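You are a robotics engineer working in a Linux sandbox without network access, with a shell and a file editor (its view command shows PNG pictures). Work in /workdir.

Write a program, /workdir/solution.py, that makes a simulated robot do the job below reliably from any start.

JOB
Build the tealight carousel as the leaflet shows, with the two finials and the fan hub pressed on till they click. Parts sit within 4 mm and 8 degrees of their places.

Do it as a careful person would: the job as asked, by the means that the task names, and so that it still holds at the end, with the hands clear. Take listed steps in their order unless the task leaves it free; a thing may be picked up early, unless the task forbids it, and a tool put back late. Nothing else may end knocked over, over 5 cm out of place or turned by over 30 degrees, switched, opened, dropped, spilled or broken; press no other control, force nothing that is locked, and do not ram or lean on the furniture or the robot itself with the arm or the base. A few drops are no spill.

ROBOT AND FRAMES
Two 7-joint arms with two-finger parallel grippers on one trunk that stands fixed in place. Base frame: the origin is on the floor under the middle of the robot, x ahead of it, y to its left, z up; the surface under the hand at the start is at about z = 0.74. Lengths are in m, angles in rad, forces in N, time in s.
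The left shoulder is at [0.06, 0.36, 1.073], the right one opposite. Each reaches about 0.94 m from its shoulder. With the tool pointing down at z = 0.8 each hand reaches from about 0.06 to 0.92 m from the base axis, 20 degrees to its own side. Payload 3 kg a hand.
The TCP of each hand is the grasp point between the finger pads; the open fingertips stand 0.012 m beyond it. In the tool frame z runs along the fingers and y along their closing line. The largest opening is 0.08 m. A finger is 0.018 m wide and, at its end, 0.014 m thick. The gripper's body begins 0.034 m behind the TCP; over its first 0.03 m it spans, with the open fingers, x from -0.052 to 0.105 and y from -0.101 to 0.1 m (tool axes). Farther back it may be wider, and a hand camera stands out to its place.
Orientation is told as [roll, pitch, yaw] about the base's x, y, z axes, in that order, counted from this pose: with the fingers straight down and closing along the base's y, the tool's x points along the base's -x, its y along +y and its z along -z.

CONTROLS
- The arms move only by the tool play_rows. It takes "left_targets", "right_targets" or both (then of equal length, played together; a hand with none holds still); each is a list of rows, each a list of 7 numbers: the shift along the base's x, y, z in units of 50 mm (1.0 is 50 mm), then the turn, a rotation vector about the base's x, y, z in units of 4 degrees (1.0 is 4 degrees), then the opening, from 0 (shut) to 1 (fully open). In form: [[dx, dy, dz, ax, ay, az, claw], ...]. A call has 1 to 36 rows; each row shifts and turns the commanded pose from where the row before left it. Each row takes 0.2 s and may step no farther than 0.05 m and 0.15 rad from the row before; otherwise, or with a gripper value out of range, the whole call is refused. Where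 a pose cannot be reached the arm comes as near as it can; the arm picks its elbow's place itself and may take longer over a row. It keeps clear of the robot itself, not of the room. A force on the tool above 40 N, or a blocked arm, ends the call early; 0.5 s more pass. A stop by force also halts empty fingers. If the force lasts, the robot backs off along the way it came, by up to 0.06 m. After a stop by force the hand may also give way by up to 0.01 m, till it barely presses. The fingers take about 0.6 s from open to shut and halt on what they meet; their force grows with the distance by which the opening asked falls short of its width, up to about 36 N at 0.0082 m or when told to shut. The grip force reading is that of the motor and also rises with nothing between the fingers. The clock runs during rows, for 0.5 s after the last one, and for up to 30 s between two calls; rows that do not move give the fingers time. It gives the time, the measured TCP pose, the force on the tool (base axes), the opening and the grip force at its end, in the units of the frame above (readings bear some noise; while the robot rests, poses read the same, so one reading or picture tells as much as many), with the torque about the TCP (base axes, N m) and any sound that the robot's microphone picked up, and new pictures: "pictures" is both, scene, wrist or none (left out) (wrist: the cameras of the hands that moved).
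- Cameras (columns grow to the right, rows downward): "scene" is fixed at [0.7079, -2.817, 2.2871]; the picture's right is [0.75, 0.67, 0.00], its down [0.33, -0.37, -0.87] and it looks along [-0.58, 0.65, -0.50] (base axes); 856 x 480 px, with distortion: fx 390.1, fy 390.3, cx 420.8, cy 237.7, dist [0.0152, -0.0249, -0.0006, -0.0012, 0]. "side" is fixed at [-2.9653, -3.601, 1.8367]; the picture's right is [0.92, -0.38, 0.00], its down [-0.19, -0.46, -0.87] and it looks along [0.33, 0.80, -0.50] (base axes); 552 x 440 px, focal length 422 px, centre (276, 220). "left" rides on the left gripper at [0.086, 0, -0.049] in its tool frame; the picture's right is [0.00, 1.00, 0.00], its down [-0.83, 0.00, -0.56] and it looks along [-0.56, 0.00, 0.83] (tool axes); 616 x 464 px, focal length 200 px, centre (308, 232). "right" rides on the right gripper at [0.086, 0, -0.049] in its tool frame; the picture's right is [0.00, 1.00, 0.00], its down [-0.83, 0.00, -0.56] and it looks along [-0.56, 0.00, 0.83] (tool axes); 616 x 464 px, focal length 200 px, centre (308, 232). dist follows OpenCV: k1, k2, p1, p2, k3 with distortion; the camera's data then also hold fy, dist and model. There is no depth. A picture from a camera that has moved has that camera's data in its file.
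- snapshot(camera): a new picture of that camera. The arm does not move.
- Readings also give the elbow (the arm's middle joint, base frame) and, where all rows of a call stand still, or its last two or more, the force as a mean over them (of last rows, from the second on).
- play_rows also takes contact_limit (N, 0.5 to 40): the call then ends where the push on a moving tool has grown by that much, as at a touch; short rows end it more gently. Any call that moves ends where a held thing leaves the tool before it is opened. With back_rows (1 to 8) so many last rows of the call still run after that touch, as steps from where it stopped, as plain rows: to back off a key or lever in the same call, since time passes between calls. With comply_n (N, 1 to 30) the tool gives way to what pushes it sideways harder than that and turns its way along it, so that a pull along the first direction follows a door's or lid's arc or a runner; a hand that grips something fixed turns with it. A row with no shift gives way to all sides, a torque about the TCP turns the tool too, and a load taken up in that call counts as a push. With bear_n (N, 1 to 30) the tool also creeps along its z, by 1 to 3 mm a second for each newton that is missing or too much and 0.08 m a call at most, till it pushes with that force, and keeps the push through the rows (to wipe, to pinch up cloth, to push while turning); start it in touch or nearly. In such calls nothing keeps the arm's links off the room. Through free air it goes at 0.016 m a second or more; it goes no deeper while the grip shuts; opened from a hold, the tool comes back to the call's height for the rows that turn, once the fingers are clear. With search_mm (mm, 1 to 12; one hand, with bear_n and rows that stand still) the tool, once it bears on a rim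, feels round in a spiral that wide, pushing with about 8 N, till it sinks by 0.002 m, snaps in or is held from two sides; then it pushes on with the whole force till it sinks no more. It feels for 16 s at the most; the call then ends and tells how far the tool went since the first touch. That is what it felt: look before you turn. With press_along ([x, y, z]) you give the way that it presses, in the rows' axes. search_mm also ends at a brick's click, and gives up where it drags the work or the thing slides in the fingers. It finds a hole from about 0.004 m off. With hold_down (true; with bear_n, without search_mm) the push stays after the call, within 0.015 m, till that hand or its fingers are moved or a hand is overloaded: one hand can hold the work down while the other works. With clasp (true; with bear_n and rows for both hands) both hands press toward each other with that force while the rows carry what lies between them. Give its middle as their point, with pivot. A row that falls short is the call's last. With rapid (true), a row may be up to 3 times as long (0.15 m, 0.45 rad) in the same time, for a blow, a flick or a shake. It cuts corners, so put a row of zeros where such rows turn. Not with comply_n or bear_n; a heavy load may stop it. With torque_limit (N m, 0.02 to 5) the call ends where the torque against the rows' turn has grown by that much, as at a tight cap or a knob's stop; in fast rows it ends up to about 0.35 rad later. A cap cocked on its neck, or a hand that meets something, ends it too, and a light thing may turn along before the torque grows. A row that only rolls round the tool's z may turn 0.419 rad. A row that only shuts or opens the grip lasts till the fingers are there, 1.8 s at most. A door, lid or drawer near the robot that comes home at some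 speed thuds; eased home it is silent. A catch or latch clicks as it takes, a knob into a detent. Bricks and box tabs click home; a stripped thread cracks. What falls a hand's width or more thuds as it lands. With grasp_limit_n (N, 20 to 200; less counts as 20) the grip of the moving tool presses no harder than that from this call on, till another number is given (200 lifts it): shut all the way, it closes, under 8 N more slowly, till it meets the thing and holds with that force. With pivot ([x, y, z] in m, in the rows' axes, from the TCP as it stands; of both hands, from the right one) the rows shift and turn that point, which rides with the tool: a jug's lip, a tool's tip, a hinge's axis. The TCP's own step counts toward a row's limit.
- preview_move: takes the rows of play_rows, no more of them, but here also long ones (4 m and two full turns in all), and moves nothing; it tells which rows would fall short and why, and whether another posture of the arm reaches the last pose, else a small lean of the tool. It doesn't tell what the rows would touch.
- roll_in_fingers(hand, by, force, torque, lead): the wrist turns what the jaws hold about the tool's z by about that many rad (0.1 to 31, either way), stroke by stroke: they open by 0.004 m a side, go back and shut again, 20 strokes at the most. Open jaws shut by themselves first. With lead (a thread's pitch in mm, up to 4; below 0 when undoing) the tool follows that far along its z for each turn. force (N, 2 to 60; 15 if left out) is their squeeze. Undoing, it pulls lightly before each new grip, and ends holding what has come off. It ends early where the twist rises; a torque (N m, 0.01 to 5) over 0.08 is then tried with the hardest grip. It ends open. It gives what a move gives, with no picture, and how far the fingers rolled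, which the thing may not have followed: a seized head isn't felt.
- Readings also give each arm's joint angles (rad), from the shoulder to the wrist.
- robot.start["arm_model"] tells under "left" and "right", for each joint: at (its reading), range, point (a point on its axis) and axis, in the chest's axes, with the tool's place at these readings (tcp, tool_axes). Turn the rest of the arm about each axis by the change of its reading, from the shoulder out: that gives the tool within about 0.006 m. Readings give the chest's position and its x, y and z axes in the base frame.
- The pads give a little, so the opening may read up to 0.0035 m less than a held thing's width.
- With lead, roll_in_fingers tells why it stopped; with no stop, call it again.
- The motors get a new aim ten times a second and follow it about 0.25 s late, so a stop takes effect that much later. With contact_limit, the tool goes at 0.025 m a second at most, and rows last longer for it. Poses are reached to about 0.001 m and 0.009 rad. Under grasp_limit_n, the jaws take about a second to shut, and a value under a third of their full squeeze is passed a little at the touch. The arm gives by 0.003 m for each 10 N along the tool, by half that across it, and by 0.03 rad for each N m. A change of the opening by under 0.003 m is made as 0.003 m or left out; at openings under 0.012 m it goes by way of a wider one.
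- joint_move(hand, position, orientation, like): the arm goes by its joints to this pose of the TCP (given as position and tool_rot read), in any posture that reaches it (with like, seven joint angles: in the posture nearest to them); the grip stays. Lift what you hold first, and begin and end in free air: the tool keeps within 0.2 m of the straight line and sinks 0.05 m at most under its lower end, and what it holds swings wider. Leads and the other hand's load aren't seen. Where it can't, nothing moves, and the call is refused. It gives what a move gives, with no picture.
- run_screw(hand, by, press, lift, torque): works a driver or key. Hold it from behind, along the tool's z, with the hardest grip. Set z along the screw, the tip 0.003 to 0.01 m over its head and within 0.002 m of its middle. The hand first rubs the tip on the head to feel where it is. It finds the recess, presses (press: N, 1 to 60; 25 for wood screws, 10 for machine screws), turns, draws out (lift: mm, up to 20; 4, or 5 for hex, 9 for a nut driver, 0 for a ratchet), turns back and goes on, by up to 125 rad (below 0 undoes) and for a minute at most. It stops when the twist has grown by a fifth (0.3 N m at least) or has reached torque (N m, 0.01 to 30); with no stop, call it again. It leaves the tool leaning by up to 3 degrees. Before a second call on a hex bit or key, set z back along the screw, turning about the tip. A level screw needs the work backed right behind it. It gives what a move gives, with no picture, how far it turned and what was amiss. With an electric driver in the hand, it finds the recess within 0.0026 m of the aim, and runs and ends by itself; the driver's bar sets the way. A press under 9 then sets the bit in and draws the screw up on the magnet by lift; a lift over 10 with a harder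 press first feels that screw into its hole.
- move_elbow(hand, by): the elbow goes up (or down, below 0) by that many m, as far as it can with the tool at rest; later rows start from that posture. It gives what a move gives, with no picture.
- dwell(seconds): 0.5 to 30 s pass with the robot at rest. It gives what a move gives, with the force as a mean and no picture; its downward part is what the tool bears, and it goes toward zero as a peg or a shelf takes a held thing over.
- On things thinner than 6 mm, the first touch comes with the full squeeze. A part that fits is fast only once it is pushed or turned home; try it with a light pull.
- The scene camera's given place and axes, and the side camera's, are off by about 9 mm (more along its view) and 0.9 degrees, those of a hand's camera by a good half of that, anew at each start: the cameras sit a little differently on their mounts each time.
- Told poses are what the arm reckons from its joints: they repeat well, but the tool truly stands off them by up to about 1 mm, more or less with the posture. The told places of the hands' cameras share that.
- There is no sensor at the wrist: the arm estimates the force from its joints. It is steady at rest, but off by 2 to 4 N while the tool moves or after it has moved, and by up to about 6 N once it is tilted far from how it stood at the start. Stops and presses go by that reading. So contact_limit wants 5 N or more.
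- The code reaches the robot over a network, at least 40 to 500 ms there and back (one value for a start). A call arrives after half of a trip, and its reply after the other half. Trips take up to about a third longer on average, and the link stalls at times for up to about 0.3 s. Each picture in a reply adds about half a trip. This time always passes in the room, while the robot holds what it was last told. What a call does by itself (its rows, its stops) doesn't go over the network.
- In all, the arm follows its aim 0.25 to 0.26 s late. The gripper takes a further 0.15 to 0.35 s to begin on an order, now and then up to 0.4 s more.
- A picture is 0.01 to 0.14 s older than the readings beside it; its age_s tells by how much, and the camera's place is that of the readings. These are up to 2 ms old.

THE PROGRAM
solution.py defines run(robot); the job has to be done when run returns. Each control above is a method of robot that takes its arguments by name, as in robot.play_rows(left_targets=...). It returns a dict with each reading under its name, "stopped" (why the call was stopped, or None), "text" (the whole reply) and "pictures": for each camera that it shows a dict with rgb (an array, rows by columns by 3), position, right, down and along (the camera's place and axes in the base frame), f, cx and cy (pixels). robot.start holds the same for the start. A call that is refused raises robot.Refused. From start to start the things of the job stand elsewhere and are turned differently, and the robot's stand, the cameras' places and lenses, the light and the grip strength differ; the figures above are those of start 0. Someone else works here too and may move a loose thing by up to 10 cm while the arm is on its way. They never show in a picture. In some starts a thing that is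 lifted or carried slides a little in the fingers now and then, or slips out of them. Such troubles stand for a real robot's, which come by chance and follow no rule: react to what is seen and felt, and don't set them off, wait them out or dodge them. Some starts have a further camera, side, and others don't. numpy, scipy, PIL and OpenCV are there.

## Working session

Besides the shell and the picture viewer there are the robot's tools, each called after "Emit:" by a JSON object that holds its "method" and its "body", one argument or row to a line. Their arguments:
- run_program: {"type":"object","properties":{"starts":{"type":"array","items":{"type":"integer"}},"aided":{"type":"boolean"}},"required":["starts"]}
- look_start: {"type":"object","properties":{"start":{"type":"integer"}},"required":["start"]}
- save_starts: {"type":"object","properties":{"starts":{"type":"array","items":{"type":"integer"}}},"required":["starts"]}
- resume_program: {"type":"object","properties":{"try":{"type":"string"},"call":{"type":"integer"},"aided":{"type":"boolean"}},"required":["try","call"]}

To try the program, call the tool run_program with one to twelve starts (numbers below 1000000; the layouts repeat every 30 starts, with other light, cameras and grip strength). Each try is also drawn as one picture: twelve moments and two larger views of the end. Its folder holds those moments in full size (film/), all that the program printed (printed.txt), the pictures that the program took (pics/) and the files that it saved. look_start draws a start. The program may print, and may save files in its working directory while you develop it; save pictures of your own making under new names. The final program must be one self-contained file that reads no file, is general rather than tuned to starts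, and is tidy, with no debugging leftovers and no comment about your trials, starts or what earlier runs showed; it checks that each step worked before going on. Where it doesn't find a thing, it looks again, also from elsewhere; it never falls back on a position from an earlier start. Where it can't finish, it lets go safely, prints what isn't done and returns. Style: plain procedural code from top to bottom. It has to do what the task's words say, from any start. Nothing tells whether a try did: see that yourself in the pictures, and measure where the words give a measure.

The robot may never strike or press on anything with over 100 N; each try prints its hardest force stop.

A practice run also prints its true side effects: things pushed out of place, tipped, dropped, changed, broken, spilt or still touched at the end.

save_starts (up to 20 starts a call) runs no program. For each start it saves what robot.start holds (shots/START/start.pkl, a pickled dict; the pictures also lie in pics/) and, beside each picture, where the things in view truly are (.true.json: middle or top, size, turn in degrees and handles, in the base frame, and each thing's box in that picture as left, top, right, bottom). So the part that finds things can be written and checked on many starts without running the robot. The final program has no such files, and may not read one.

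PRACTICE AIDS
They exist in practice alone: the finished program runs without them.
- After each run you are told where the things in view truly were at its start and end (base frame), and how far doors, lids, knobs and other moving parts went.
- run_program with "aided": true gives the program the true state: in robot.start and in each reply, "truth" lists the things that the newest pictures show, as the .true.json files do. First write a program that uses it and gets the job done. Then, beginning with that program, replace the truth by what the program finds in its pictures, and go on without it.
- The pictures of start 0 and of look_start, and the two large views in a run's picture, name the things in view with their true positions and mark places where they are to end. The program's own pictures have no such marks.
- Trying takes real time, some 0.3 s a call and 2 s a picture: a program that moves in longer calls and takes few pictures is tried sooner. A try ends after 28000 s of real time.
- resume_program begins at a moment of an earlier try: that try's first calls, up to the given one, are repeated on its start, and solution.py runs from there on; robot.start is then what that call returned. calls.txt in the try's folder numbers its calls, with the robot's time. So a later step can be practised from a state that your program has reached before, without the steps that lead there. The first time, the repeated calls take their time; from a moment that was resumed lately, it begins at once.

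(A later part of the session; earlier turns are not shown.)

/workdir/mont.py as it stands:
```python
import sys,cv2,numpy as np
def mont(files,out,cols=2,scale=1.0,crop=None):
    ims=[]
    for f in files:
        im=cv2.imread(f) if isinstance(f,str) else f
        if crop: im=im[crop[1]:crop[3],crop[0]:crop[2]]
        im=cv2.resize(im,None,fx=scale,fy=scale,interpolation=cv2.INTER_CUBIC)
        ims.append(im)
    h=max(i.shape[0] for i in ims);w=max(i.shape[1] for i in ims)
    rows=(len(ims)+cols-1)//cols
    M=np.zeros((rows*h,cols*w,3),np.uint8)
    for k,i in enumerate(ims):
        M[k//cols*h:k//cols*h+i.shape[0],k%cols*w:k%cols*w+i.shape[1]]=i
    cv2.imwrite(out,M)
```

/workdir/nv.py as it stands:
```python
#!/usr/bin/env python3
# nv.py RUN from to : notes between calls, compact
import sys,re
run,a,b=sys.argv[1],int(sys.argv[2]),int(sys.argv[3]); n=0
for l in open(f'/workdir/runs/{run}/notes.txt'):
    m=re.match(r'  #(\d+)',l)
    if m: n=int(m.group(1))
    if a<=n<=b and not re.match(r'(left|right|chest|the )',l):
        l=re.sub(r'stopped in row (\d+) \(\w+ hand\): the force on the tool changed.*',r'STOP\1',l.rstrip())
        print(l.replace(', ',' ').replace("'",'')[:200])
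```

```bash
cd /workdir; R=$(ls runs | tail -1); echo $R; grep -v "^  #.* p [lr] [0-9]*  t.* w 0.0[28]\|^   s\|inf$\|^  cand.*False$\|^  preview\|^over" runs/$R/notes.txt | sed 's/, / /g; s/\(\.[0-9][0-9][0-9]\)[0-9]*/\1/g' | cut -c1-170 | head -150
```

```text
058_start182
CHECKPOINT 673 vane real 483
choose vane roll 0 7.96 left [0.435 -0.208 0.792 -151.847 55.499 22.426] [0.634 0.389 0.789 -70.0 -37.0 -0.0] tilt 108
choose vane roll 0 3.61 left [0.568 0.308 0.788 -99.319 -2.564 7.399] [0.44 -0.196 0.786 -79.319 -2.564 7.399] tilt 154
locate vane 2 0.98 [0.8 0.4 0.4 -0.5 1.6 -0.3] [0.565 0.295 0.787] tilt 155.2
  #684 p l 7 {'contact_limit': 7} t=1178.1 [0.569 0.308 0.788] [5.8 -3.6 -99.8] F [0.1 3.0 2.8] w 0.022 0.1    
  #685 p l 2  t=1179.5 [0.569 0.308 0.788] [5.8 -3.6 -99.2] F [0.2 3.2 2.0] w 0.009 38.4    
  #686 p l 5  t=1181.1 [0.568 0.308 0.805] [5.8 -3.6 -99.3] F [-0.2 1.2 1.1] w 0.009 37.9    
  #688 p l 35  t=1189.6 [0.439 -0.196 0.816] [7.3 -2.3 -79.5] F [-1.1 2.0 2.6] w 0.009 37.7    
  #689 p l 2  t=1190.6 [0.439 -0.196 0.816] [7.3 -2.2 -79.4] F [-0.8 1.8 2.5] w 0.009 38.1    PIC2
inspect vane 0.9 [-0.0 1.9 -0.4 14.0 2.7 2.0]
  #690 p l 9 {'contact_limit': 6} t=1193.2 [0.439 -0.196 0.783] [7.4 -2.0 -79.5] F [-1.0 1.5 5.7] w 0.009 38.0    
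SAY setback vane at call 692 shunt
  cand vane False [-84.064 -13.277 170.162] 1 score 0.70 good 0.35 low 173.4 True
  cand vane False [-76.281 -9.442 158.948] 3 score 0.78 good 0.24 low 163.3 True
  cand vane False [-91.060 -169.137 16.637] 5 score 0.53 good 0.24 low 18.5 True
  cand vane False [-70.081 -17.885 158.052] 3 score 0.58 good 0.17 low 163.1 True
  cand vane False [-98.649 -166.357 8.237] 8 score 0.43 good 0.13 low 4.8 True
  cand vane True [-77.886 -191.645 5.770] 170 score 0.87 good 0.99 low 18.1 True
searched [0.435 -0.163 0.769] 4 {'hub': 1 'finial': 2 'tree': 3 'turntable': 1 'pillar': 2 'beam': 1 'vane': 6 'tealight': 4}
CHECKPOINT 707 vane real 532
choose vane roll 0 7.78 left [0.441 -0.213 0.787 -163.588 55.133 -0.675] [0.631 0.398 0.791 -70.0 -40.0 -0.0] tilt 95
  #710 m r 0 {'hand': 'right' 'by': 0.2} t=1249.4 [0.328 -0.549 1.05] [-0.1 -0.1 -0.2] F [-0.6 0.3 -0.4] w 0.08 0.0  {'right hand out of reach approached as far as the ar
locate vane 1 0.95 [0.3 -0.1 0.2 0.3 -0.2 0.0] [0.450 -0.210 0.770] tilt 169.6
  #720 p l 6 {'contact_limit': 7} t=1265.0 [0.440 -0.213 0.786] [-1.4 55.3 -164.2] F [-1.2 1.4 2.8] w 0.022 0.1    
  #721 p l 2  t=1266.4 [0.440 -0.213 0.786] [-1.4 55.3 -164.2] F [-1.0 1.4 2.7] w 0.007 37.8    
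  #722 p l 5  t=1268.0 [0.441 -0.213 0.805] [-1.4 55.3 -164.2] F [-2.5 0.1 2.0] w 0.007 37.9    
  #724 p l 36  t=1273.6 [0.508 0.002 0.986] [-0.6 21.4 -130.9] F [-1.2 1.5 2.2] w 0.0 28.6 stopped in row 20 (left hand): the held thing left the tool; the commanded pose
SAY setback vane at call 726 shunt
  #728 p l 21  t=1282.7 [0.488 0.016 0.956] [-0.1 -0.1 141.4] F [-0.4 2.3 2.5] w 0.079 0.0    
  #729 p l 2  t=1283.8 [0.488 0.016 0.956] [-0.1 -0.1 141.4] F [-0.6 2.5 2.3] w 0.079 0.0    PIC8
  #731 p l 16  t=1288.0 [0.485 0.050 0.955] [0.2 -0.2 -128.8] F [0.2 0.7 2.5] w 0.079 0.1    
  #732 p l 2  t=1289.0 [0.485 0.050 0.955] [0.2 -0.2 -128.9] F [0.0 0.7 2.3] w 0.079 0.0    PIC9
  #734 p l 16  t=1293.1 [0.451 0.046 0.955] [0.1 0.2 -38.4] F [-0.1 4.2 1.6] w 0.079 0.1    
  #735 p l 2  t=1294.2 [0.451 0.046 0.955] [0.1 0.3 -38.5] F [-0.2 4.2 1.6] w 0.079 0.0    PIC10
  #737 p l 16  t=1298.3 [0.453 0.014 0.955] [0.1 -0.2 51.2] F [0.3 2.9 2.8] w 0.079 0.1    
  #738 p l 2  t=1299.3 [0.453 0.014 0.956] [0.1 -0.2 51.1] F [0.3 2.8 2.9] w 0.079 0.1    PIC11
  cand vane False [-108.534 -70.057 -12.635] 2 score 0.83 good 0.81 low -10.4 True
searched [0.469 0.032 0.962] 4 {'hub': 1 'finial': 2 'tree': 3 'turntable': 1 'pillar': 2 'beam': 1 'vane': 6 'tealight': 4}
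CHECKPOINT 738 vane real 567
choose vane roll 0 7.38 left [0.633 0.373 0.805 -99.675 -44.604 26.049] [0.39 0.142 0.777 -150.0 63.0 0.0] tilt 42
choose vane roll 0 4.7 left [0.408 0.303 0.806 -198.427 6.961 18.359] [0.633 0.363 0.809 -78.427 6.961 18.359] tilt 148
locate vane 1 0.23 [2.0 6.6 -0.9 5.8 -7.1 -2.4] [0.413 0.303 0.789] tilt 146.7
SAY setback vane at call 745 shunt
  cand vane False [-93.807 304.785 13.372] 3 score 0.70 good 0.17 low 18.9 True
  cand vane False [-90.096 312.902 19.947] 5 score 0.72 good 0.15 low 18.9 True
  cand vane False [-83.701 315.074 10.284] 4 score 0.58 good 0.12 low 10.0 True
  cand vane False [-91.393 314.295 21.924] 4 score 0.57 good 0.10 low 24.3 True
  cand vane False [-92.649 307.614 13.653] 5 score 0.55 good 0.15 low 15.2 True
  cand vane True [-88.953 308.892 16.276] 159 score 0.73 good 0.53 low 15.4 True
searched [0.429 0.337 0.770] 4 {'hub': 1 'finial': 2 'tree': 3 'turntable': 1 'pillar': 2 'beam': 1 'vane': 6 'tealight': 4}
CHECKPOINT 757 vane real 612
choose vane roll 0 7.21 left [0.419 0.292 0.804 -16.076 0.158 -7.129] [0.331 0.186 0.792 -110.0 52.0 0.0] tilt 108
locate vane 2 0.56 [-0.2 -0.3 -0.7 1.9 -2.6 0.9] [0.414 0.290 0.786] tilt 161.3
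  #768 p l 7 {'contact_limit': 7} t=1377.7 [0.418 0.291 0.802] [-4.8 -1.6 -15.4] F [-1.4 1.3 1.8] w 0.021 0.0    
  #769 p l 2  t=1379.2 [0.418 0.291 0.802] [-4.8 -1.6 -15.4] F [-1.6 1.0 1.8] w 0.0 29.9    
SAY setback vane at call 771 shunt
  #773 p l 29  t=1389.1 [0.449 0.334 0.915] [0.0 -0.2 176.5] F [-2.0 1.0 2.2] w 0.079 0.0    
  #774 p l 2  t=1390.1 [0.449 0.334 0.915] [0.0 -0.2 176.6] F [-2.1 1.1 2.0] w 0.079 0.1    PIC19
  #776 p l 16  t=1394.2 [0.426 0.361 0.915] [0.3 -0.1 -93.6] F [0.5 1.7 2.0] w 0.079 0.1    
  #777 p l 2  t=1395.3 [0.426 0.361 0.915] [0.3 -0.1 -93.6] F [0.4 1.4 1.9] w 0.079 0.0    PIC20
  #779 p l 16  t=1399.3 [0.401 0.338 0.915] [0.1 0.1 -3.3] F [-0.1 1.6 2.3] w 0.079 0.1    
  #780 p l 2  t=1400.4 [0.401 0.338 0.915] [0.1 0.1 -3.3] F [-0.1 1.4 2.3] w 0.079 0.0    PIC21
  #782 p l 16  t=1404.5 [0.424 0.312 0.915] [-0.1 -0.2 86.6] F [-1.2 2.1 2.4] w 0.079 0.2    
  #783 p l 2  t=1405.5 [0.424 0.312 0.916] [-0.1 -0.2 86.6] F [-1.2 2.1 2.3] w 0.079 0.1    PIC22
  cand vane False [-91.871 308.893 18.972] 3 score 0.71 good 0.15 low 20.0 True
  cand vane False [-89.520 313.298 16.595] 2 score 0.74 good 0.09 low 17.4 True
  cand vane False [-87.071 308.553 18.432] 4 score 0.74 good 0.42 low 23.8 True
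  cand vane False [-87.084 308.522 19.646] 2 score 0.73 good 0.43 low 23.4 True
  cand vane False [-87.811 315.862 15.24] 0 score 0.74 good 0.13 low 18.3 True
  cand vane False [-86.678 316.017 11.691] 3 score 0.59 good 0.12 low 12.2 True
  cand vane True [-92.164 312.409 24.294] 13 score 0.73 good 0.17 low 16.3 True
  cand vane True [-90.703 312.662 21.718] 14 score 0.73 good 0.14 low 14.3 True
  cand vane True [-88.844 309.436 17.826] 160 score 0.73 good 0.50 low 18.4 True
  cand vane True [-88.865 308.892 16.708] 160 score 0.74 good 0.52 low 16.5 True
searched [0.425 0.337 0.776] 4 {'hub': 1 'finial': 2 'tree': 3 'turntable': 1 'pillar': 2 'beam': 1 'vane': 6 'tealight': 4}
CHECKPOINT 783 vane real 651
choose vane roll 0 7.23 right [0.415 0.293 0.805 167.753 30.355 7.368] [0.547 -0.345 0.791 70.0 -35.0 -0.0] tilt 95
  #785 p l 21  t=1430.5 [0.329 0.549 1.050] [-0.2 -0.1 0.0] F [-0.9 0.9 1.2] w 0.079 0.0    
  #786 m l 0 {'hand': 'left' 'by': 0.2} t=1431.9 [0.329 0.549 1.050] [-0.2 0.0 0.1] F [-0.8 0.7 2.3] w 0.079 0.0  {'left hand out of reach approached as far as the arm ca
SAY setback vane at call 790 shunt
  #792 p l 33  t=1440.2 [0.451 0.336 0.916] [0.5 0.0 176.0] F [-0.4 2.5 2.8] w 0.079 0.1    
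  #793 p l 2  t=1441.2 [0.451 0.335 0.915] [0.5 0.0 176.0] F [0.0 2.3 2.7] w 0.079 0.0    PIC23
  #795 p l 16  t=1445.3 [0.428 0.361 0.916] [0.0 0.0 -93.7] F [-0.7 2.2 2.2] w 0.079 0.2    
  #796 p l 2  t=1446.4 [0.428 0.361 0.916] [0.0 0.0 -93.7] F [-0.9 2.0 2.0] w 0.079 0.0    PIC24
  #798 p l 16  t=1450.4 [0.402 0.338 0.915] [-0.3 0.0 -3.6] F [-0.5 1.7 2.8] w 0.079 0.1    
  #799 p l 2  t=1451.5 [0.402 0.338 0.915] [-0.3 0.0 -3.7] F [-0.6 1.7 2.7] w 0.079 0.1    PIC25
  #801 p l 16  t=1455.6 [0.424 0.313 0.915] [0.3 0.1 86.5] F [-1.4 3.5 1.8] w 0.079 0.0    
  #802 p l 2  t=1456.6 [0.424 0.313 0.915] [0.3 0.1 86.5] F [-1.3 3.5 1.8] w 0.079 0.1    PIC26
  cand vane False [-93.007 303.632 13.578] 1 score 0.69 good 0.17 low 16.5 True
  cand vane False [-88.879 312.380 15.952] 4 score 0.73 good 0.14 low 15.9 True
  cand vane False [-87.196 308.282 17.209] 6 score 0.74 good 0.47 low 22.5 True
  cand vane False [-81.666 318.478 9.036] 2 score 0.58 good 0.10 low 10.5 True
  cand vane False [-76.686 308.004 15.887] 1 score 0.60 good 0.16 low 19.6 True
  cand vane False [-79.459 314.878 7.142] 6 score 0.52 good 0.16 low 5.3 True
  cand vane True [-88.849 313.920 20.165] 12 score 0.73 good 0.11 low 14.6 True
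  cand vane True [-90.302 315.348 19.141] 53 score 0.62 good 0.13 low 26.2 True
  cand vane True [-80.102 310.063 20.129] 57 score 0.67 good 0.29 low 19.9 True
searched [0.426 0.336 0.775] 4 {'hub': 1 'finial': 2 'tree': 3 'turntable': 1 'pillar': 2 'beam': 1 'vane': 5 'tealight': 4}
  #804 p l 36  t=1481.3 [0.398 0.245 0.915] [-0.1 0.2 176.6] F [1.6 2.5 1.8] w 0.079 0.0    
  #805 p l 5  t=1482.9 [0.397 0.239 0.916] [0.3 0.1 160.6] F [-0.9 1.5 1.5] w 0.079 0.1    
  #806 p l 2  t=1483.9 [0.397 0.239 0.916] [0.3 0.1 160.7] F [-0.9 1.6 1.4] w 0.079 0.0    PIC27
  #808 p l 16  t=1488.0 [0.383 0.271 0.916] [0.1 0.0 -109.7] F [-0.9 1.3 0.7] w 0.079 0.1    
  #809 p l 2  t=1489.1 [0.383 0.271 0.916] [0.1 0.0 -109.8] F [-1.1 1.1 0.8] w 0.079 0.1    PIC28
  #811 p l 16  t=1493.2 [0.351 0.255 0.916] [0.1 -0.3 -19.7] F [-0.7 2.1 2.0] w 0.079 0.1    
  #812 p l 2  t=1494.2 [0.351 0.255 0.916] [0.1 -0.3 -19.7] F [-0.7 2.0 2.0] w 0.079 0.1    PIC29
  #814 p l 16  t=1498.3 [0.367 0.225 0.916] [0.2 -0.1 70.5] F [-1.9 2.8 1.8] w 0.079 0.1    
  #815 p l 2  t=1499.3 [0.367 0.225 0.915] [0.2 -0.1 70.5] F [-1.8 2.6 1.8] w 0.079 0.0    PIC30
  cand vane False [-95.041 311.746 12.758] 1 score 0.75 good 0.14 low 15.2 True
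  cand vane False [-86.633 308.978 19.448] 6 score 0.76 good 0.44 low 23.8 True
  cand vane False [4.081 103.073 151.384] 4 score 0.73 good 0.70 low 157.5 True
searched [0.375 0.248 0.759] 4 {'hub': 1 'finial': 2 'tree': 3 'turntable': 1 'pillar': 2 'beam': 1 'vane': 6 'tealight': 4}
CHECKPOINT 815 vane real 704
choose vane roll 0 2.56 left [0.385 0.292 0.794 -89.582 -17.821 -5.398] [0.549 0.04 0.922 -154.6 -0.013 -29.105] tilt 1
locate vane 2 0.95 [1.1 0.3 1.0 -1.2 -3.9 1.7] [0.387 0.274 0.785] tilt 34.0
  #826 p l 6 {'contact_limit': 7} t=1517.9 [0.385 0.292 0.798] [-1.2 -19.1 -89.4] F [-0.3 1.4 2.4] w 0.022 0.1 stopped in row 6 (left hand): the force on the tool changed
pick blocked
SAY setback vane at call 827 
  #829 p l 22  t=1524.8 [0.407 0.319 0.915] [0.2 0.0 173.4] F [-0.5 1.2 2.5] w 0.079 0.0    
  #830 p l 2  t=1525.8 [0.407 0.319 0.915] [0.2 0.0 173.5] F [-0.7 1.4 2.6] w 0.079 0.0    PIC33
  #832 p l 16  t=1529.9 [0.387 0.346 0.915] [-0.1 -0.1 -96.5] F [-0.9 0.3 1.8] w 0.079 0.1    
  #833 p l 2  t=1531.0 [0.387 0.346 0.915] [-0.1 -0.1 -96.6] F [-1.0 0.3 1.8] w 0.079 0.1    PIC34
  #835 p l 16  t=1535.1 [0.361 0.324 0.915] [0.1 0.0 -6.6] F [-0.3 3.5 1.7] w 0.079 0.1    
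  #836 p l 2  t=1536.1 [0.361 0.324 0.915] [0.1 0.0 -6.6] F [-0.4 3.4 1.8] w 0.079 0.0    PIC35
  #838 p l 16  t=1540.2 [0.381 0.297 0.915] [-0.1 0.1 83.4] F [-1.0 0.8 1.3] w 0.079 0.1    
  #839 p l 2  t=1541.2 [0.381 0.297 0.915] [-0.1 0.1 83.4] F [-1.1 0.9 1.2] w 0.079 0.1    PIC36
  cand vane False [-86.474 308.764 22.635] 7 score 0.77 good 0.46 low 23.5 True
  cand vane False [-131.448 293.934 15.646] 30 score 0.78 good 0.92 low 19.2 True
searched [0.384 0.322 0.774] 4 {'hub': 1 'finial': 2 'tree': 3 'turntable': 1 'pillar': 2 'beam': 1 'vane': 6 'tealight': 4}
CHECKPOINT 839 vane real 723
choose vane roll 0 2.51 left [0.458 0.304 0.791 -90.538 -15.364 -6.932] [0.549 0.04 0.922 -154.6 -0.013 -29.105] tilt 1
locate vane 2 0.85 [1.6 0.4 1.6 -1.4 -6.5 2.2] [0.460 0.287 0.782] tilt 33.8
  #850 p l 6 {'contact_limit': 7} t=1560.0 [0.457 0.304 0.791] [-0.1 -16.6 -89.9] F [-1.0 1.6 2.9] w 0.022 0.0    
  #851 p l 2  t=1561.4 [0.461 0.304 0.794] [0.4 -16.6 -90.1] F [5.5 0.7 6.5] w 0.009 37.5    
  #852 p l 5  t=1563.1 [0.457 0.305 0.810] [-0.1 -16.8 -90.1] F [-1.4 0.7 1.0] w 0.009 37.8    
  #854 p l 26  t=1569.3 [0.548 -0.051 0.936] [-29.2 0.0 -154.8] F [-1.2 2.2 2.6] w 0.009 37.7    
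  #855 p l 2  t=1570.3 [0.548 -0.051 0.936] [-29.2 0.0 -154.7] F [-1.2 2.1 2.6] w 0.009 38.0    PIC39
  #857 p l 11  t=1573.4 [0.491 0.067 0.999] [-29.2 0.0 -154.7] F [0.1 1.0 1.6] w 0.008 38.0    
  #858 p l 2  t=1574.4 [0.491 0.067 0.998] [-29.2 0.0 -154.8] F [0.3 1.0 1.5] w 0.008 38.0    PIC40
  #860 p l 7  t=1576.7 [0.548 0.041 0.961] [-29.2 0.0 -154.8] F [-0.5 2.7 1.9] w 0.008 37.9    
  #861 p l 2  t=1577.7 [0.549 0.041 0.961] [-29.2 0.0 -154.7] F [-0.6 2.5 1.1] w 0.008 37.7    PIC41
inspect vane 0.8 [0.5 -2.4 3.6 26.4 1.4 0.1]
locate hub 3 0.85 [0.2 -0.6 0.3 -0.2 0.3 -0.3] [0.515 0.028 0.883] tilt 1.0
  #863 p l 9  t=1580.6 [0.548 0.043 0.942] [-2.6 -1.7 -154.4] F [-0.6 1.7 2.6] w 0.008 37.9    
  #864 p l 2  t=1581.6 [0.548 0.043 0.942] [-2.7 -1.7 -154.4] F [-0.5 1.7 2.1] w 0.008 38.1    PIC42
inspect vane 0.93 [0.1 0.6 0.3 0.5 0.3 -0.5]
locate hub 4 0.86 [-0.0 -0.1 -0.1 -0.0 0.0 -0.0] [0.515 0.028 0.882] tilt 1.1
  #865 p l 2  t=1582.9 [0.547 0.045 0.939] [-2.1 -2.2 -155.0] F [-1.5 0.4 2.4] w 0.008 38.6    
  #866 p l 18 {'bear_n': 10 'press_along': [0 0 -1]} t=1587.1 [0.549 0.044 0.925] [-2.0 -2.2 -154.9] F [-0.4 2.5 9.2] w 0.008 38.2    
inserted vane [1.623 0.481 -0.052]
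locate vane 1 0.95 [1.5 1.1 0.9 -0.8 2.9 -0.1] [0.536 0.039 0.909] tilt 3.4
```

```bash
cd /workdir && R=058_start182; ./nv.py $R 866 999 | grep -v "^  #.* p [lr] [0-9]*  t.* w 0.0[7]\|^   s\|inf$\|^  cand.*False$\|^  preview\|^over" | sed 's/, / /g; s/\(\.[0-9][0-9][0-9]\)[0-9]*/\1/g' | cut -c1-170 | head -40; python3 -c "
from mont import mont
import cv2,glob
fs=sorted(glob.glob('runs/$R/pics/*_left.png'),key=lambda f:int(f.split('/')[-1].split('_')[0])); print(len(fs),fs[0])
ims=[cv2.rotate(cv2.imread(fs[k]),cv2.ROTATE_180) for k in (-46+7-3,-46+8-3,-46+9-3,-46+11-3,-2,-1)]
mont(ims,'v/r.png',3,0.9)"
```

```text
  #866 p l 18 {bear_n: 10 press_along: [0 0 -1]} t=1587.1 [0.549 0.044 0.925] [-2.0 -2.2 -154.9] F [-0.4 2.5 9.2] w 0.008 38.2
inserted vane [1.623 0.481 -0.052]
  #867 p l 2  t=1589.0 [0.549 0.044 0.925] [-2.1 -2.2 -154.9] F [-1.7 1.9 1.8] w 0.021 0.1
  #868 p l 6  t=1590.8 [0.547 0.044 0.955] [-2.1 -2.2 -154.9] F [-0.4 2.2 -0.6] w 0.021 0.0
  #869 p l 2  t=1591.8 [0.547 0.044 0.955] [-2.1 -2.2 -154.9] F [-0.3 2.3 -0.5] w 0.021 0.0    PIC43
locate vane 1 0.95 [1.5 1.1 0.9 -0.8 2.9 -0.1] [0.536 0.039 0.909] tilt 3.4
CHECKPOINT 869 vane real 755
choose vane roll 0 2.88 left [0.385 0.292 0.794 90.543 17.836 5.682] [0.508 -0.005 0.923 -94.944 -1.04 30.158] tilt 1
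  #873 p l 36  t=1601.8 [0.374 0.367 0.955] [5.5 17.5 83.7] F [0.0 1.8 2.5] w 0.021 0.0
  #874 p l 9  t=1604.2 [0.369 0.376 0.830] [5.7 17.8 90.3] F [-1.0 1.9 4.0] w 0.021 0.0
  #875 p l 2  t=1605.3 [0.369 0.376 0.831] [5.7 17.8 90.3] F [-1.1 2.0 3.7] w 0.021 0.1    PIC44
  #877 p l 7  t=1607.6 [0.385 0.292 0.834] [5.7 17.8 90.5] F [-1.4 3.2 1.8] w 0.021 0.1
  #878 p l 2  t=1608.7 [0.385 0.292 0.834] [5.7 17.8 90.5] F [-1.3 3.2 1.9] w 0.021 0.1    PIC45
locate vane 2 0.98 [-2.7 -0.7 1.3 -0.2 -4.1 1.4] [0.384 0.273 0.785] tilt 33.5
  #880 p l 5  t=1610.6 [0.380 0.291 0.825] [1.3 18.2 90.9] F [-1.7 1.4 3.2] w 0.021 0.1
  #881 p l 7 {contact_limit: 7} t=1612.6 [0.381 0.291 0.795] [1.3 18.2 90.9] F [-1.5 1.7 2.9] w 0.021 0.0
  #882 p l 2  t=1614.0 [0.381 0.291 0.795] [1.3 18.2 90.9] F [-0.5 1.5 4.6] w 0.008 38.2
  #883 p l 5  t=1615.7 [0.381 0.291 0.812] [1.4 18.2 90.9] F [-1.4 1.8 1.4] w 0.008 38.5
  #885 p l 36  t=1623.9 [0.523 0.008 1.002] [25.5 2.5 -63.8] F [-1.3 3.2 2.0] w 0.008 37.5
  #886 p l 7  t=1625.9 [0.552 -0.047 1.001] [30.0 -1.2 -94.7] F [-3.0 1.2 2.9] w 0.008 38.2
  #887 p l 2  t=1627.0 [0.552 -0.047 1.001] [30.0 -1.2 -94.7] F [-2.8 1.2 2.8] w 0.008 37.8    PIC46
  #889 p l 11  t=1630.1 [0.422 -0.038 0.926] [30.4 -0.9 -95.2] F [-3.2 1.2 3.4] w 0.008 38.0
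  #890 p l 2  t=1631.1 [0.422 -0.038 0.926] [30.4 -0.9 -95.2] F [-2.9 1.2 3.3] w 0.008 37.6    PIC47
  #892 p l 8  t=1633.6 [0.508 -0.004 0.962] [30.3 -0.9 -94.7] F [-2.7 0.7 2.9] w 0.008 37.8
  #893 p l 2  t=1634.6 [0.508 -0.004 0.962] [30.3 -0.9 -94.8] F [-2.5 0.7 2.9] w 0.008 38.0    PIC48
inspect vane 0.69 [-2.8 3.3 13.9 -28.8 -11.0 -3.9]
locate hub 3 0.82 [0.0 0.8 -0.1 0.3 -0.3 0.8] [0.515 0.029 0.882] tilt 0.9
  #895 p l 11  t=1639.4 [0.511 -0.007 0.951] [1.3 10.7 -95.0] F [-1.0 0.8 2.2] w 0.008 38.3
  #896 p l 2  t=1640.4 [0.511 -0.007 0.951] [1.3 10.7 -95.0] F [-0.9 1.0 2.1] w 0.008 38.5    PIC49
inspect vane 0.73 [0.1 0.1 -0.1 -0.8 -0.0 -0.0]
locate hub 4 0.83 [0.1 -0.2 -0.1 -0.4 0.1 -0.2] [0.515 0.029 0.882] tilt 1.2
  #897 p l 2  t=1641.7 [0.511 -0.008 0.947] [0.7 10.3 -95.1] F [-1.3 1.2 3.0] w 0.008 37.6
  #898 p l 18 {bear_n: 10 press_along: [0 0 -1]} t=1646.0 [0.512 -0.008 0.938] [0.9 10.5 -95.0] F [-1.3 0.0 9.7] w 0.008 38.3
inserted vane [0.356 -0.642 3.951]
  #899 p l 10 {bear_n: 10 press_along: [0 0 -1] search_mm: 3} t=1649.8 [0.512 -0.009 0.933] [0.9 10.6 -95.0] F [-1.3 1.6 3.8] w 0.008 38.1 stopped in row 10 (left hand): 
felt [0.356 -1.642 -1.149]
  #900 p l 2  t=1651.2 [0.512 -0.009 0.933] [0.9 10.6 -95.0] F [-1.4 1.8 2.0] w 0.021 0.0
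  #901 p l 6  t=1653.0 [0.512 -0.009 0.967] [0.9 10.5 -95.0] F [0.4 1.1 0.6] w 0.021 0.1
  #902 p l 2  t=1654.1 [0.512 -0.009 0.967] [0.9 10.6 -95.0] F [0.4 0.8 0.6] w 0.021 0.0    PIC50
locate vane 1 0.42 [-1.0 4.7 -0.2 1.6 -1.4 -4.9] [0.513 0.013 0.908] tilt 1.7
48 runs/058_start182/pics/737_left.png
```

View /workdir/v/r.png

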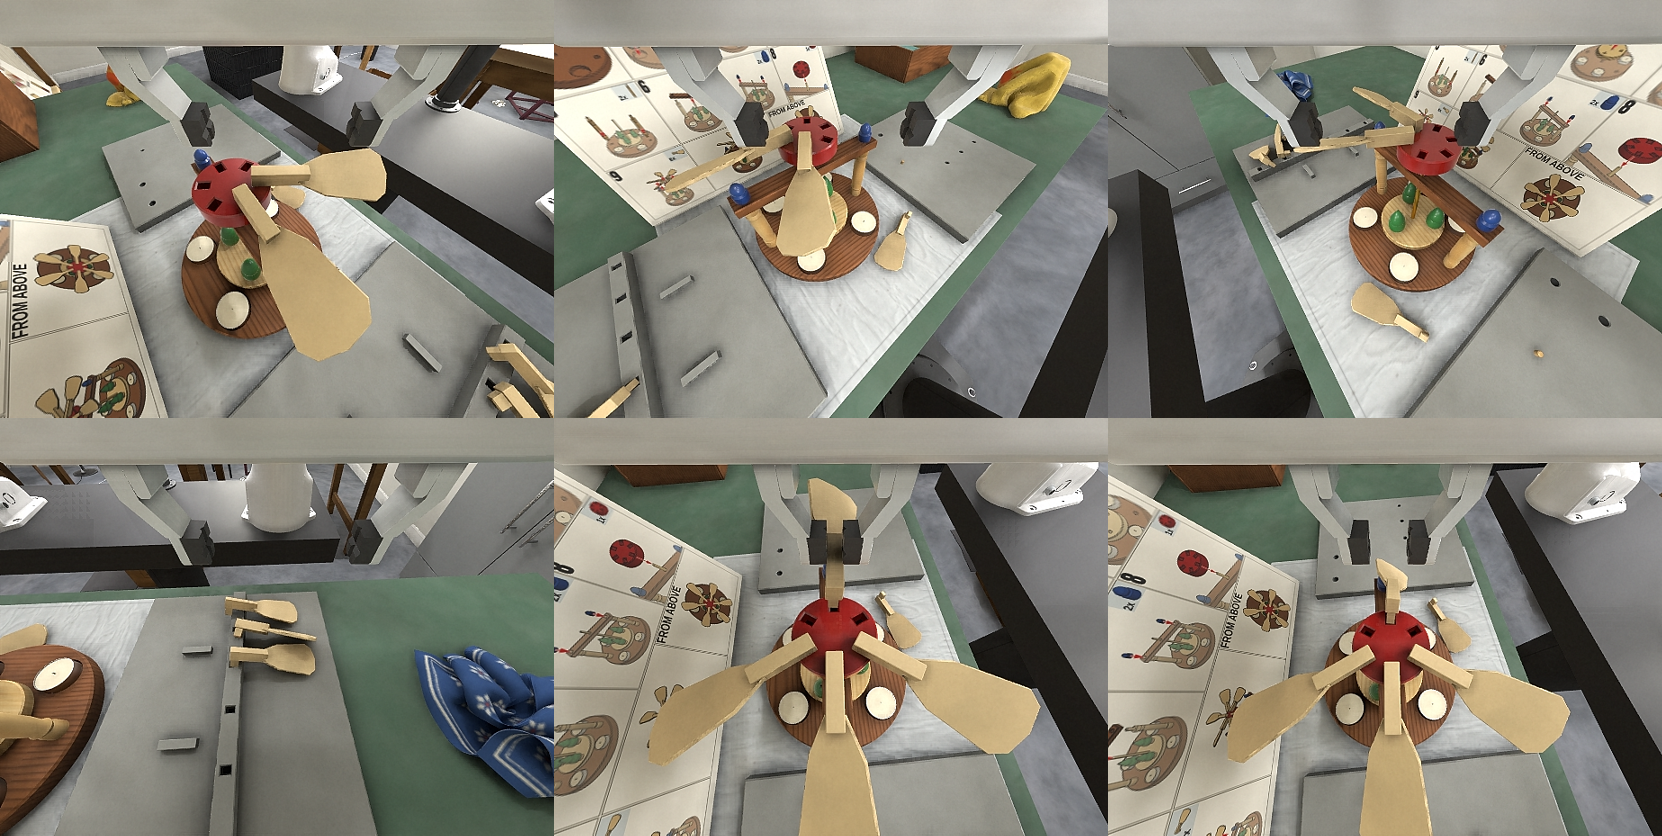

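```bash
cd /workdir && sed -n 45,235p src/c_vision.py; echo; grep -h "^choose vane" runs/055*/notes.txt | awk '{print $6, $10}' | tr -d , | awk '{printf "%s %d\n",$1,$2/30}' | sort | uniq -c; grep -h -A8 "^inserted vane" runs/05[57]*/notes.txt | grep "^   shown" | awk '{printf "%.1f\n",$3}' | sort | uniq -c | tr '\n' ';';  grep -h -A8 "^inserted vane" runs/05[57]*/notes.txt | grep "^locate vane" | awk '{printf "%.1f\n",$4}' | sort | uniq -c | tr '\n' ';'
```

```text
def masked(view, pieces):
    """The view with these pieces, given by their corners in the room, left out of account."""
    free = view["free"].copy()
    for corners in pieces:
        hull = cv2.convexHull(np.clip(project(view, corners), -9999, 9999).round().astype(np.int32))
        cv2.fillConvexPoly(free, hull, 0)
        cv2.polylines(free, [hull], True, 0, 2)
    return dict(view, free=free)


def aim_view(view, mount):
    """Corrects the view's camera by its mounting error and masks the hand out of the picture."""
    place_camera(view, mount)
    view["free"] = np.pad(np.full(np.array(view["rgb"].shape[:2]) - 8, 255, np.uint8), 4)
    hand = finger_pieces(view["opening"]) + [block((-21, 21), (-102, 102), (-35, -70))]
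    view["free"] = masked(view, [apply(view["tool"], piece) for piece in hand])["free"]
    return view


def likeness(view, colour):
    """An 8-bit image of how well the picture matches a colour."""
    if colour not in view["maps"]:
        soft = cv2.GaussianBlur(view["rgb"] / np.float32(255), (0, 0), 1.0) / view["white"] + 0.04
        light = soft.mean(axis=2)
        if colour == "dark":
            match = 1 / (1 + (light / cv2.GaussianBlur(light, (0, 0), 7) / 0.7) ** 4)
        elif colour == "edge":
            match = 1 - 1 / (1 + (cv2.dilate(np.hypot(*np.gradient(np.log(light))), None) / 0.035) ** 2)
        else:
            red, blue, tolerance, least, most = COLOURS[colour]
            distance = np.hypot(np.log(soft[..., 0] / soft[..., 1]) - red, np.log(soft[..., 2] / soft[..., 1]) - blue)
            match = np.clip(0.5 + 5 * np.minimum(light - least, most - light), 0, 1) / (1 + (distance / tolerance) ** 4)
        view["maps"][colour] = np.uint8(255 * match + 0.5)
    return view["maps"][colour]


def trace(view, pose, corners):
    """Points along a convex piece's outline in the picture: in the part's frame, as pixels, and their normals."""
    pixels = project(view, apply(pose, corners))
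    order = cv2.convexHull(pixels.astype(np.float32), returnPoints=False)[:, 0]
    order = np.r_[order, order[0]]
    sides = np.diff(pixels[order], axis=0)
    lengths = norm(sides, axis=1) + 1e-9
    ends = np.cumsum(lengths)
    along = np.linspace(0, ends[-1], int(np.clip(ends[-1] / 2.5, 10, 160)), endpoint=False) + 1e-6
    side = np.minimum(np.searchsorted(ends, along), len(ends) - 1)
    share = (1 - (ends[side] - along) / lengths[side])[:, None]
    points = corners[order[side]] * (1 - share) + corners[order[side + 1]] * share
    normals = sides[side][:, ::-1] * [1, -1] / lengths[side, None]
    return points, project(view, apply(pose, points)), normals


def covered(pixels, outline):
    """Which pixels lie within a traced outline."""
    _, rim, normals = outline
    return ((pixels[:, None] - rim) * normals).sum(axis=2).max(axis=1) < 0


def outlines(view, part, pose):
    """The visible outlines of a part as (colour, points, pixels, normals)."""
    traces = [trace(view, pose, corners) for _, corners in part["pieces"]]
    result = []
    for (colour, _), own in zip(part["pieces"], traces):
        keep = np.ones(len(own[0]), bool)
        for other in traces:
            if other is not own:
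                keep &= ~covered(own[1] + 0.3 * own[2], other)
        if colour in COLOURS:
            result.append((colour, *(array[keep] for array in own)))
    for colour, corners, side in [("dark", hole, 1) for hole in part["holes"]] + part.get("faces", []):
        sight = view["camera"][:3, 3] - apply(pose, corners.mean(axis=0))
        if side * sight @ pose[:3, 2] > (0.15 if colour == "wax" else 0.45) * norm(sight):
            result.append((colour, *trace(view, pose, corners)))
    return result


def find_edges(view, part, pose, span):
    """Looks up to span pixels across the part's outline for its true edge.

    Gives one row for each outline point in view: the point (3), its edge's pixel (2), the normal (2) and a weight.
    """
    rows = [np.zeros((0, 8))]
    offsets = np.arange(-span - 2.5, span + 2.6, 0.5)
    for colour, points, pixels, normals in outlines(view, part, pose):
        seen = sample(view["free"], pixels) > 0.99
        if not seen.any():
            continue
        points, pixels, normals = points[seen], pixels[seen], normals[seen]
        across = pixels[:, None] + normals[:, None] * offsets[:, None]
        along = normals[:, None, ::-1] * [0.8, -0.8]
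        rgb = sum(sample(view["rgb"], across + side * along) for side in (-1, 0, 1)) / (3 * view["white"])
        match = sample(likeness(view, colour), across) * sample(view["free"], across)
        change = norm(rgb[:, 6:-2] - rgb[:, 2:-6], axis=2)
        strength = change * match[:, :-8] * (1.0 if colour == "metal" else 1.15 - match[:, 8:])
        peaks = (change[:, 1:-1] >= change[:, :-2]) & (change[:, 1:-1] >= change[:, 2:])
        strength = strength[:, 1:-1] * peaks * sample(view["free"], across[:, 9:-1])
        best = np.argmax(strength / (1 + (offsets[5:-5] / span) ** 2), axis=1)
        index = np.arange(len(best))
        before, at, after = (change[index, best + k] for k in range(3))
        offset = offsets[best + 5] + 0.25 * np.clip((after - before) / (2 * at - before - after + 1e-9), -1, 1)
        contrast = strength[index, best] / (0.2 + 0.8 * np.minimum(rgb[index, best + 5].mean(axis=1), 1))
        weight = np.clip((contrast - 0.02) / 0.06, 0, 1)
        rows.append(np.c_[points, pixels + normals * offset[:, None], normals, weight])
    return np.vstack(rows)


def misfit(view, pose, edges):
    """How many pixels each outline point lies off its edge."""
    return ((project(view, apply(pose, edges[:, :3])) - edges[:, 3:5]) * edges[:, 5:7]).sum(axis=1)


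def support(views, pose, edges):
    """The share of the outline in view that lies on an edge of the right colour."""
    good = np.concatenate([rows[:, 7] * (np.abs(misfit(view, pose, rows)) < 1.0) for view, rows in zip(views, edges)])
    return good.sum() / max(len(good), 20)


def robust(errors, scale):
    return np.sign(errors) * scale * np.sqrt(np.log1p((errors / scale) ** 2))


def fit(views, part, pose, play, spans=(6, 3, 2), pivot=None):
    """Moves a part onto its edges in the views. Gives its pose and its support.

    play tells how far it may be off along (mm) and about (degrees) the axes of pivot, by default those of the room.
    """
    play = np.array(play, float) * [MM, MM, MM, 1, 1, 1]
    free = np.eye(6)[:, play > 0] * play[:, None]
    values = np.zeros(free.shape[1])
    pivot = frame(pose[:3, 3]) if pivot is None else pivot
    offset = inv(pivot) @ pose

    def moved(trial):
        return pivot @ nudged(np.eye(4), free @ trial) @ offset

    def errors(trial):
        now = moved(trial)
        return np.concatenate([rows[:, 7] * robust(misfit(view, now, rows), span / 4)
                               for view, rows in zip(views, edges)] + [trial])

    for span in spans:
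        edges = [find_edges(view, part, moved(values), span) for view in views]
        values = least_squares(errors, values, max_nfev=8).x
    return moved(values), support(views, moved(values), edges)


def colour_score(views, colour, points, facing=None):
    """The mean match with a colour over points (... x n x 3) in all views that show them, or their face."""
    total = weight = 0
    for view in views:
        pixels = project(view, points)
        free = sample(view["free"], pixels)
        sight = view["camera"][:3, 3] - points[..., 0, :]
        distance = norm(sight, axis=-1)
        trust = np.minimum(0.3 / distance, 1) ** 2
        if facing is not None:
            trust = trust * np.clip(((sight * facing).sum(axis=-1) / distance - 0.15) / 0.2, 0, 1)
        total = total + trust * (free * sample(likeness(view, colour), pixels)).sum(axis=-1)
        weight = weight + trust * free.sum(axis=-1)
    return total / (weight + 0.15 * points.shape[-2])


def spin_onto_holes(views, part, pose, least=0.0):
    """The pose turned about its own axis till its holes lie on dark spots, if any show well enough."""
    middles = np.array([hole.mean(axis=0) for hole in part["holes"]])
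    yaws = np.arange(-part["period"] / 2 - 2, part["period"] / 2 + 2.1)
    scores = colour_score(views, "dark", np.array([apply(pose @ frame(yaw=yaw), middles) for yaw in yaws]))
    scores = np.convolve(scores, np.full(5, 0.2), "valid") - 0.0004 * np.abs(yaws[2:-2])
    note("   spin", round(scores.max(), 2), yaws[2 + np.argmax(scores)])  #DEV
    return pose @ frame(yaw=yaws[2 + np.argmax(scores)]) if scores.max() > least else pose


def lean_onto_spindle(views, pose):
    """The turntable's pose leaned, within the play of its pin, till its spindle lies on brass."""
    upright = frame(pose[:3, 3], heading(pose[:3, 0]))
    leans = lattice([0, 0, 0], [4, 4, 0], 0.25)
    points = np.vstack([ring(2.2, z)[::7] for z in range(60, 131, 14)]) @ upright[:3, :3].T
    turns = Rotation.from_rotvec(leans, degrees=True).as_matrix()
    scores = colour_score(views, "brass", pose[:3, 3] + points @ turns.swapaxes(1, 2))
    best = leans[scores >= scores.max() - 0.02].mean(axis=0)
    return nudged(upright, np.r_[0, 0, 0, best]) if scores.max() > 0.3 else pose


def measure(views, part, pose, play, pivot=None):
    """Fits a part to the views from a pose that is nearly right. Gives its pose and its support."""
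    if part["holes"] and part["period"] < 180:
        pose = fit(views, dict(part, holes=[]), pose, [*play[:5], 0], (8, 4), pivot)[0]
        pose = spin_onto_holes(views, part, pose, 0.5)
    return fit(views, part, pose, play, (8, 5, 4, 3, 2), pivot)



     30 left -2
     22 left -3
      6 left 2
     14 left 3
      2 0.1;     17 0.2;     34 0.3;     21 0.4;     10 0.5;      6 0.6;      1 0.7;     16 0.8;     59 0.9;      6 1.0;     19 0.8;     56 0.9;      6 1.0;
```

```bash
cd /workdir && ls && wc -l src/*.py && diff -rq src v/src_056
```

```text
__pycache__
ba.py
build.py
cal0_left_cam.pkl
cal0_left_mix.pkl
cal0_left_tool.pkl
cal0_right_cam.pkl
cal0_right_mix.pkl
cal0_right_tool.pkl
cs.py
dev.py
ds.py
ed.py
geo.py
lib0.py
m1.py
m2.py
mont.py
nf.py
notes.txt
ns.sh
nv.py
pics
rc.py
rs.py
runs
rv.py
rz.py
shape.py
shots
slips.py
solution.py
src
start0
sv.py
t1.py
t10.py
t11.py
t12.py
t13.py
t14.py
t15.py
t16.py
t17.py
t18.py
t19.py
t2.py
t20.py
t21.py
t22.py
t23.py
t24.py
t25.py
t26.py
t27.py
t28.py
t29.py
t3.py
t30.py
t31.py
t32.py
t33.py
t34.py
t35.py
t36.py
t37.py
t38.py
t39.py
t4.py
t40.py
t41.py
t42.py
t43.py
t5.py
t6.py
t7.py
t8.py
t9.py
truth.py
v
vw.py
x
   99 src/a_geometry.py
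   95 src/b_parts.py
  360 src/c_vision.py
   79 src/d_motion.py
  197 src/e_room.py
  150 src/e_things.py
  232 src/f_survey.py
  189 src/g_grasp.py
  341 src/h_job.py
 1742 total
Files src/g_grasp.py and v/src_056/g_grasp.py differ
```

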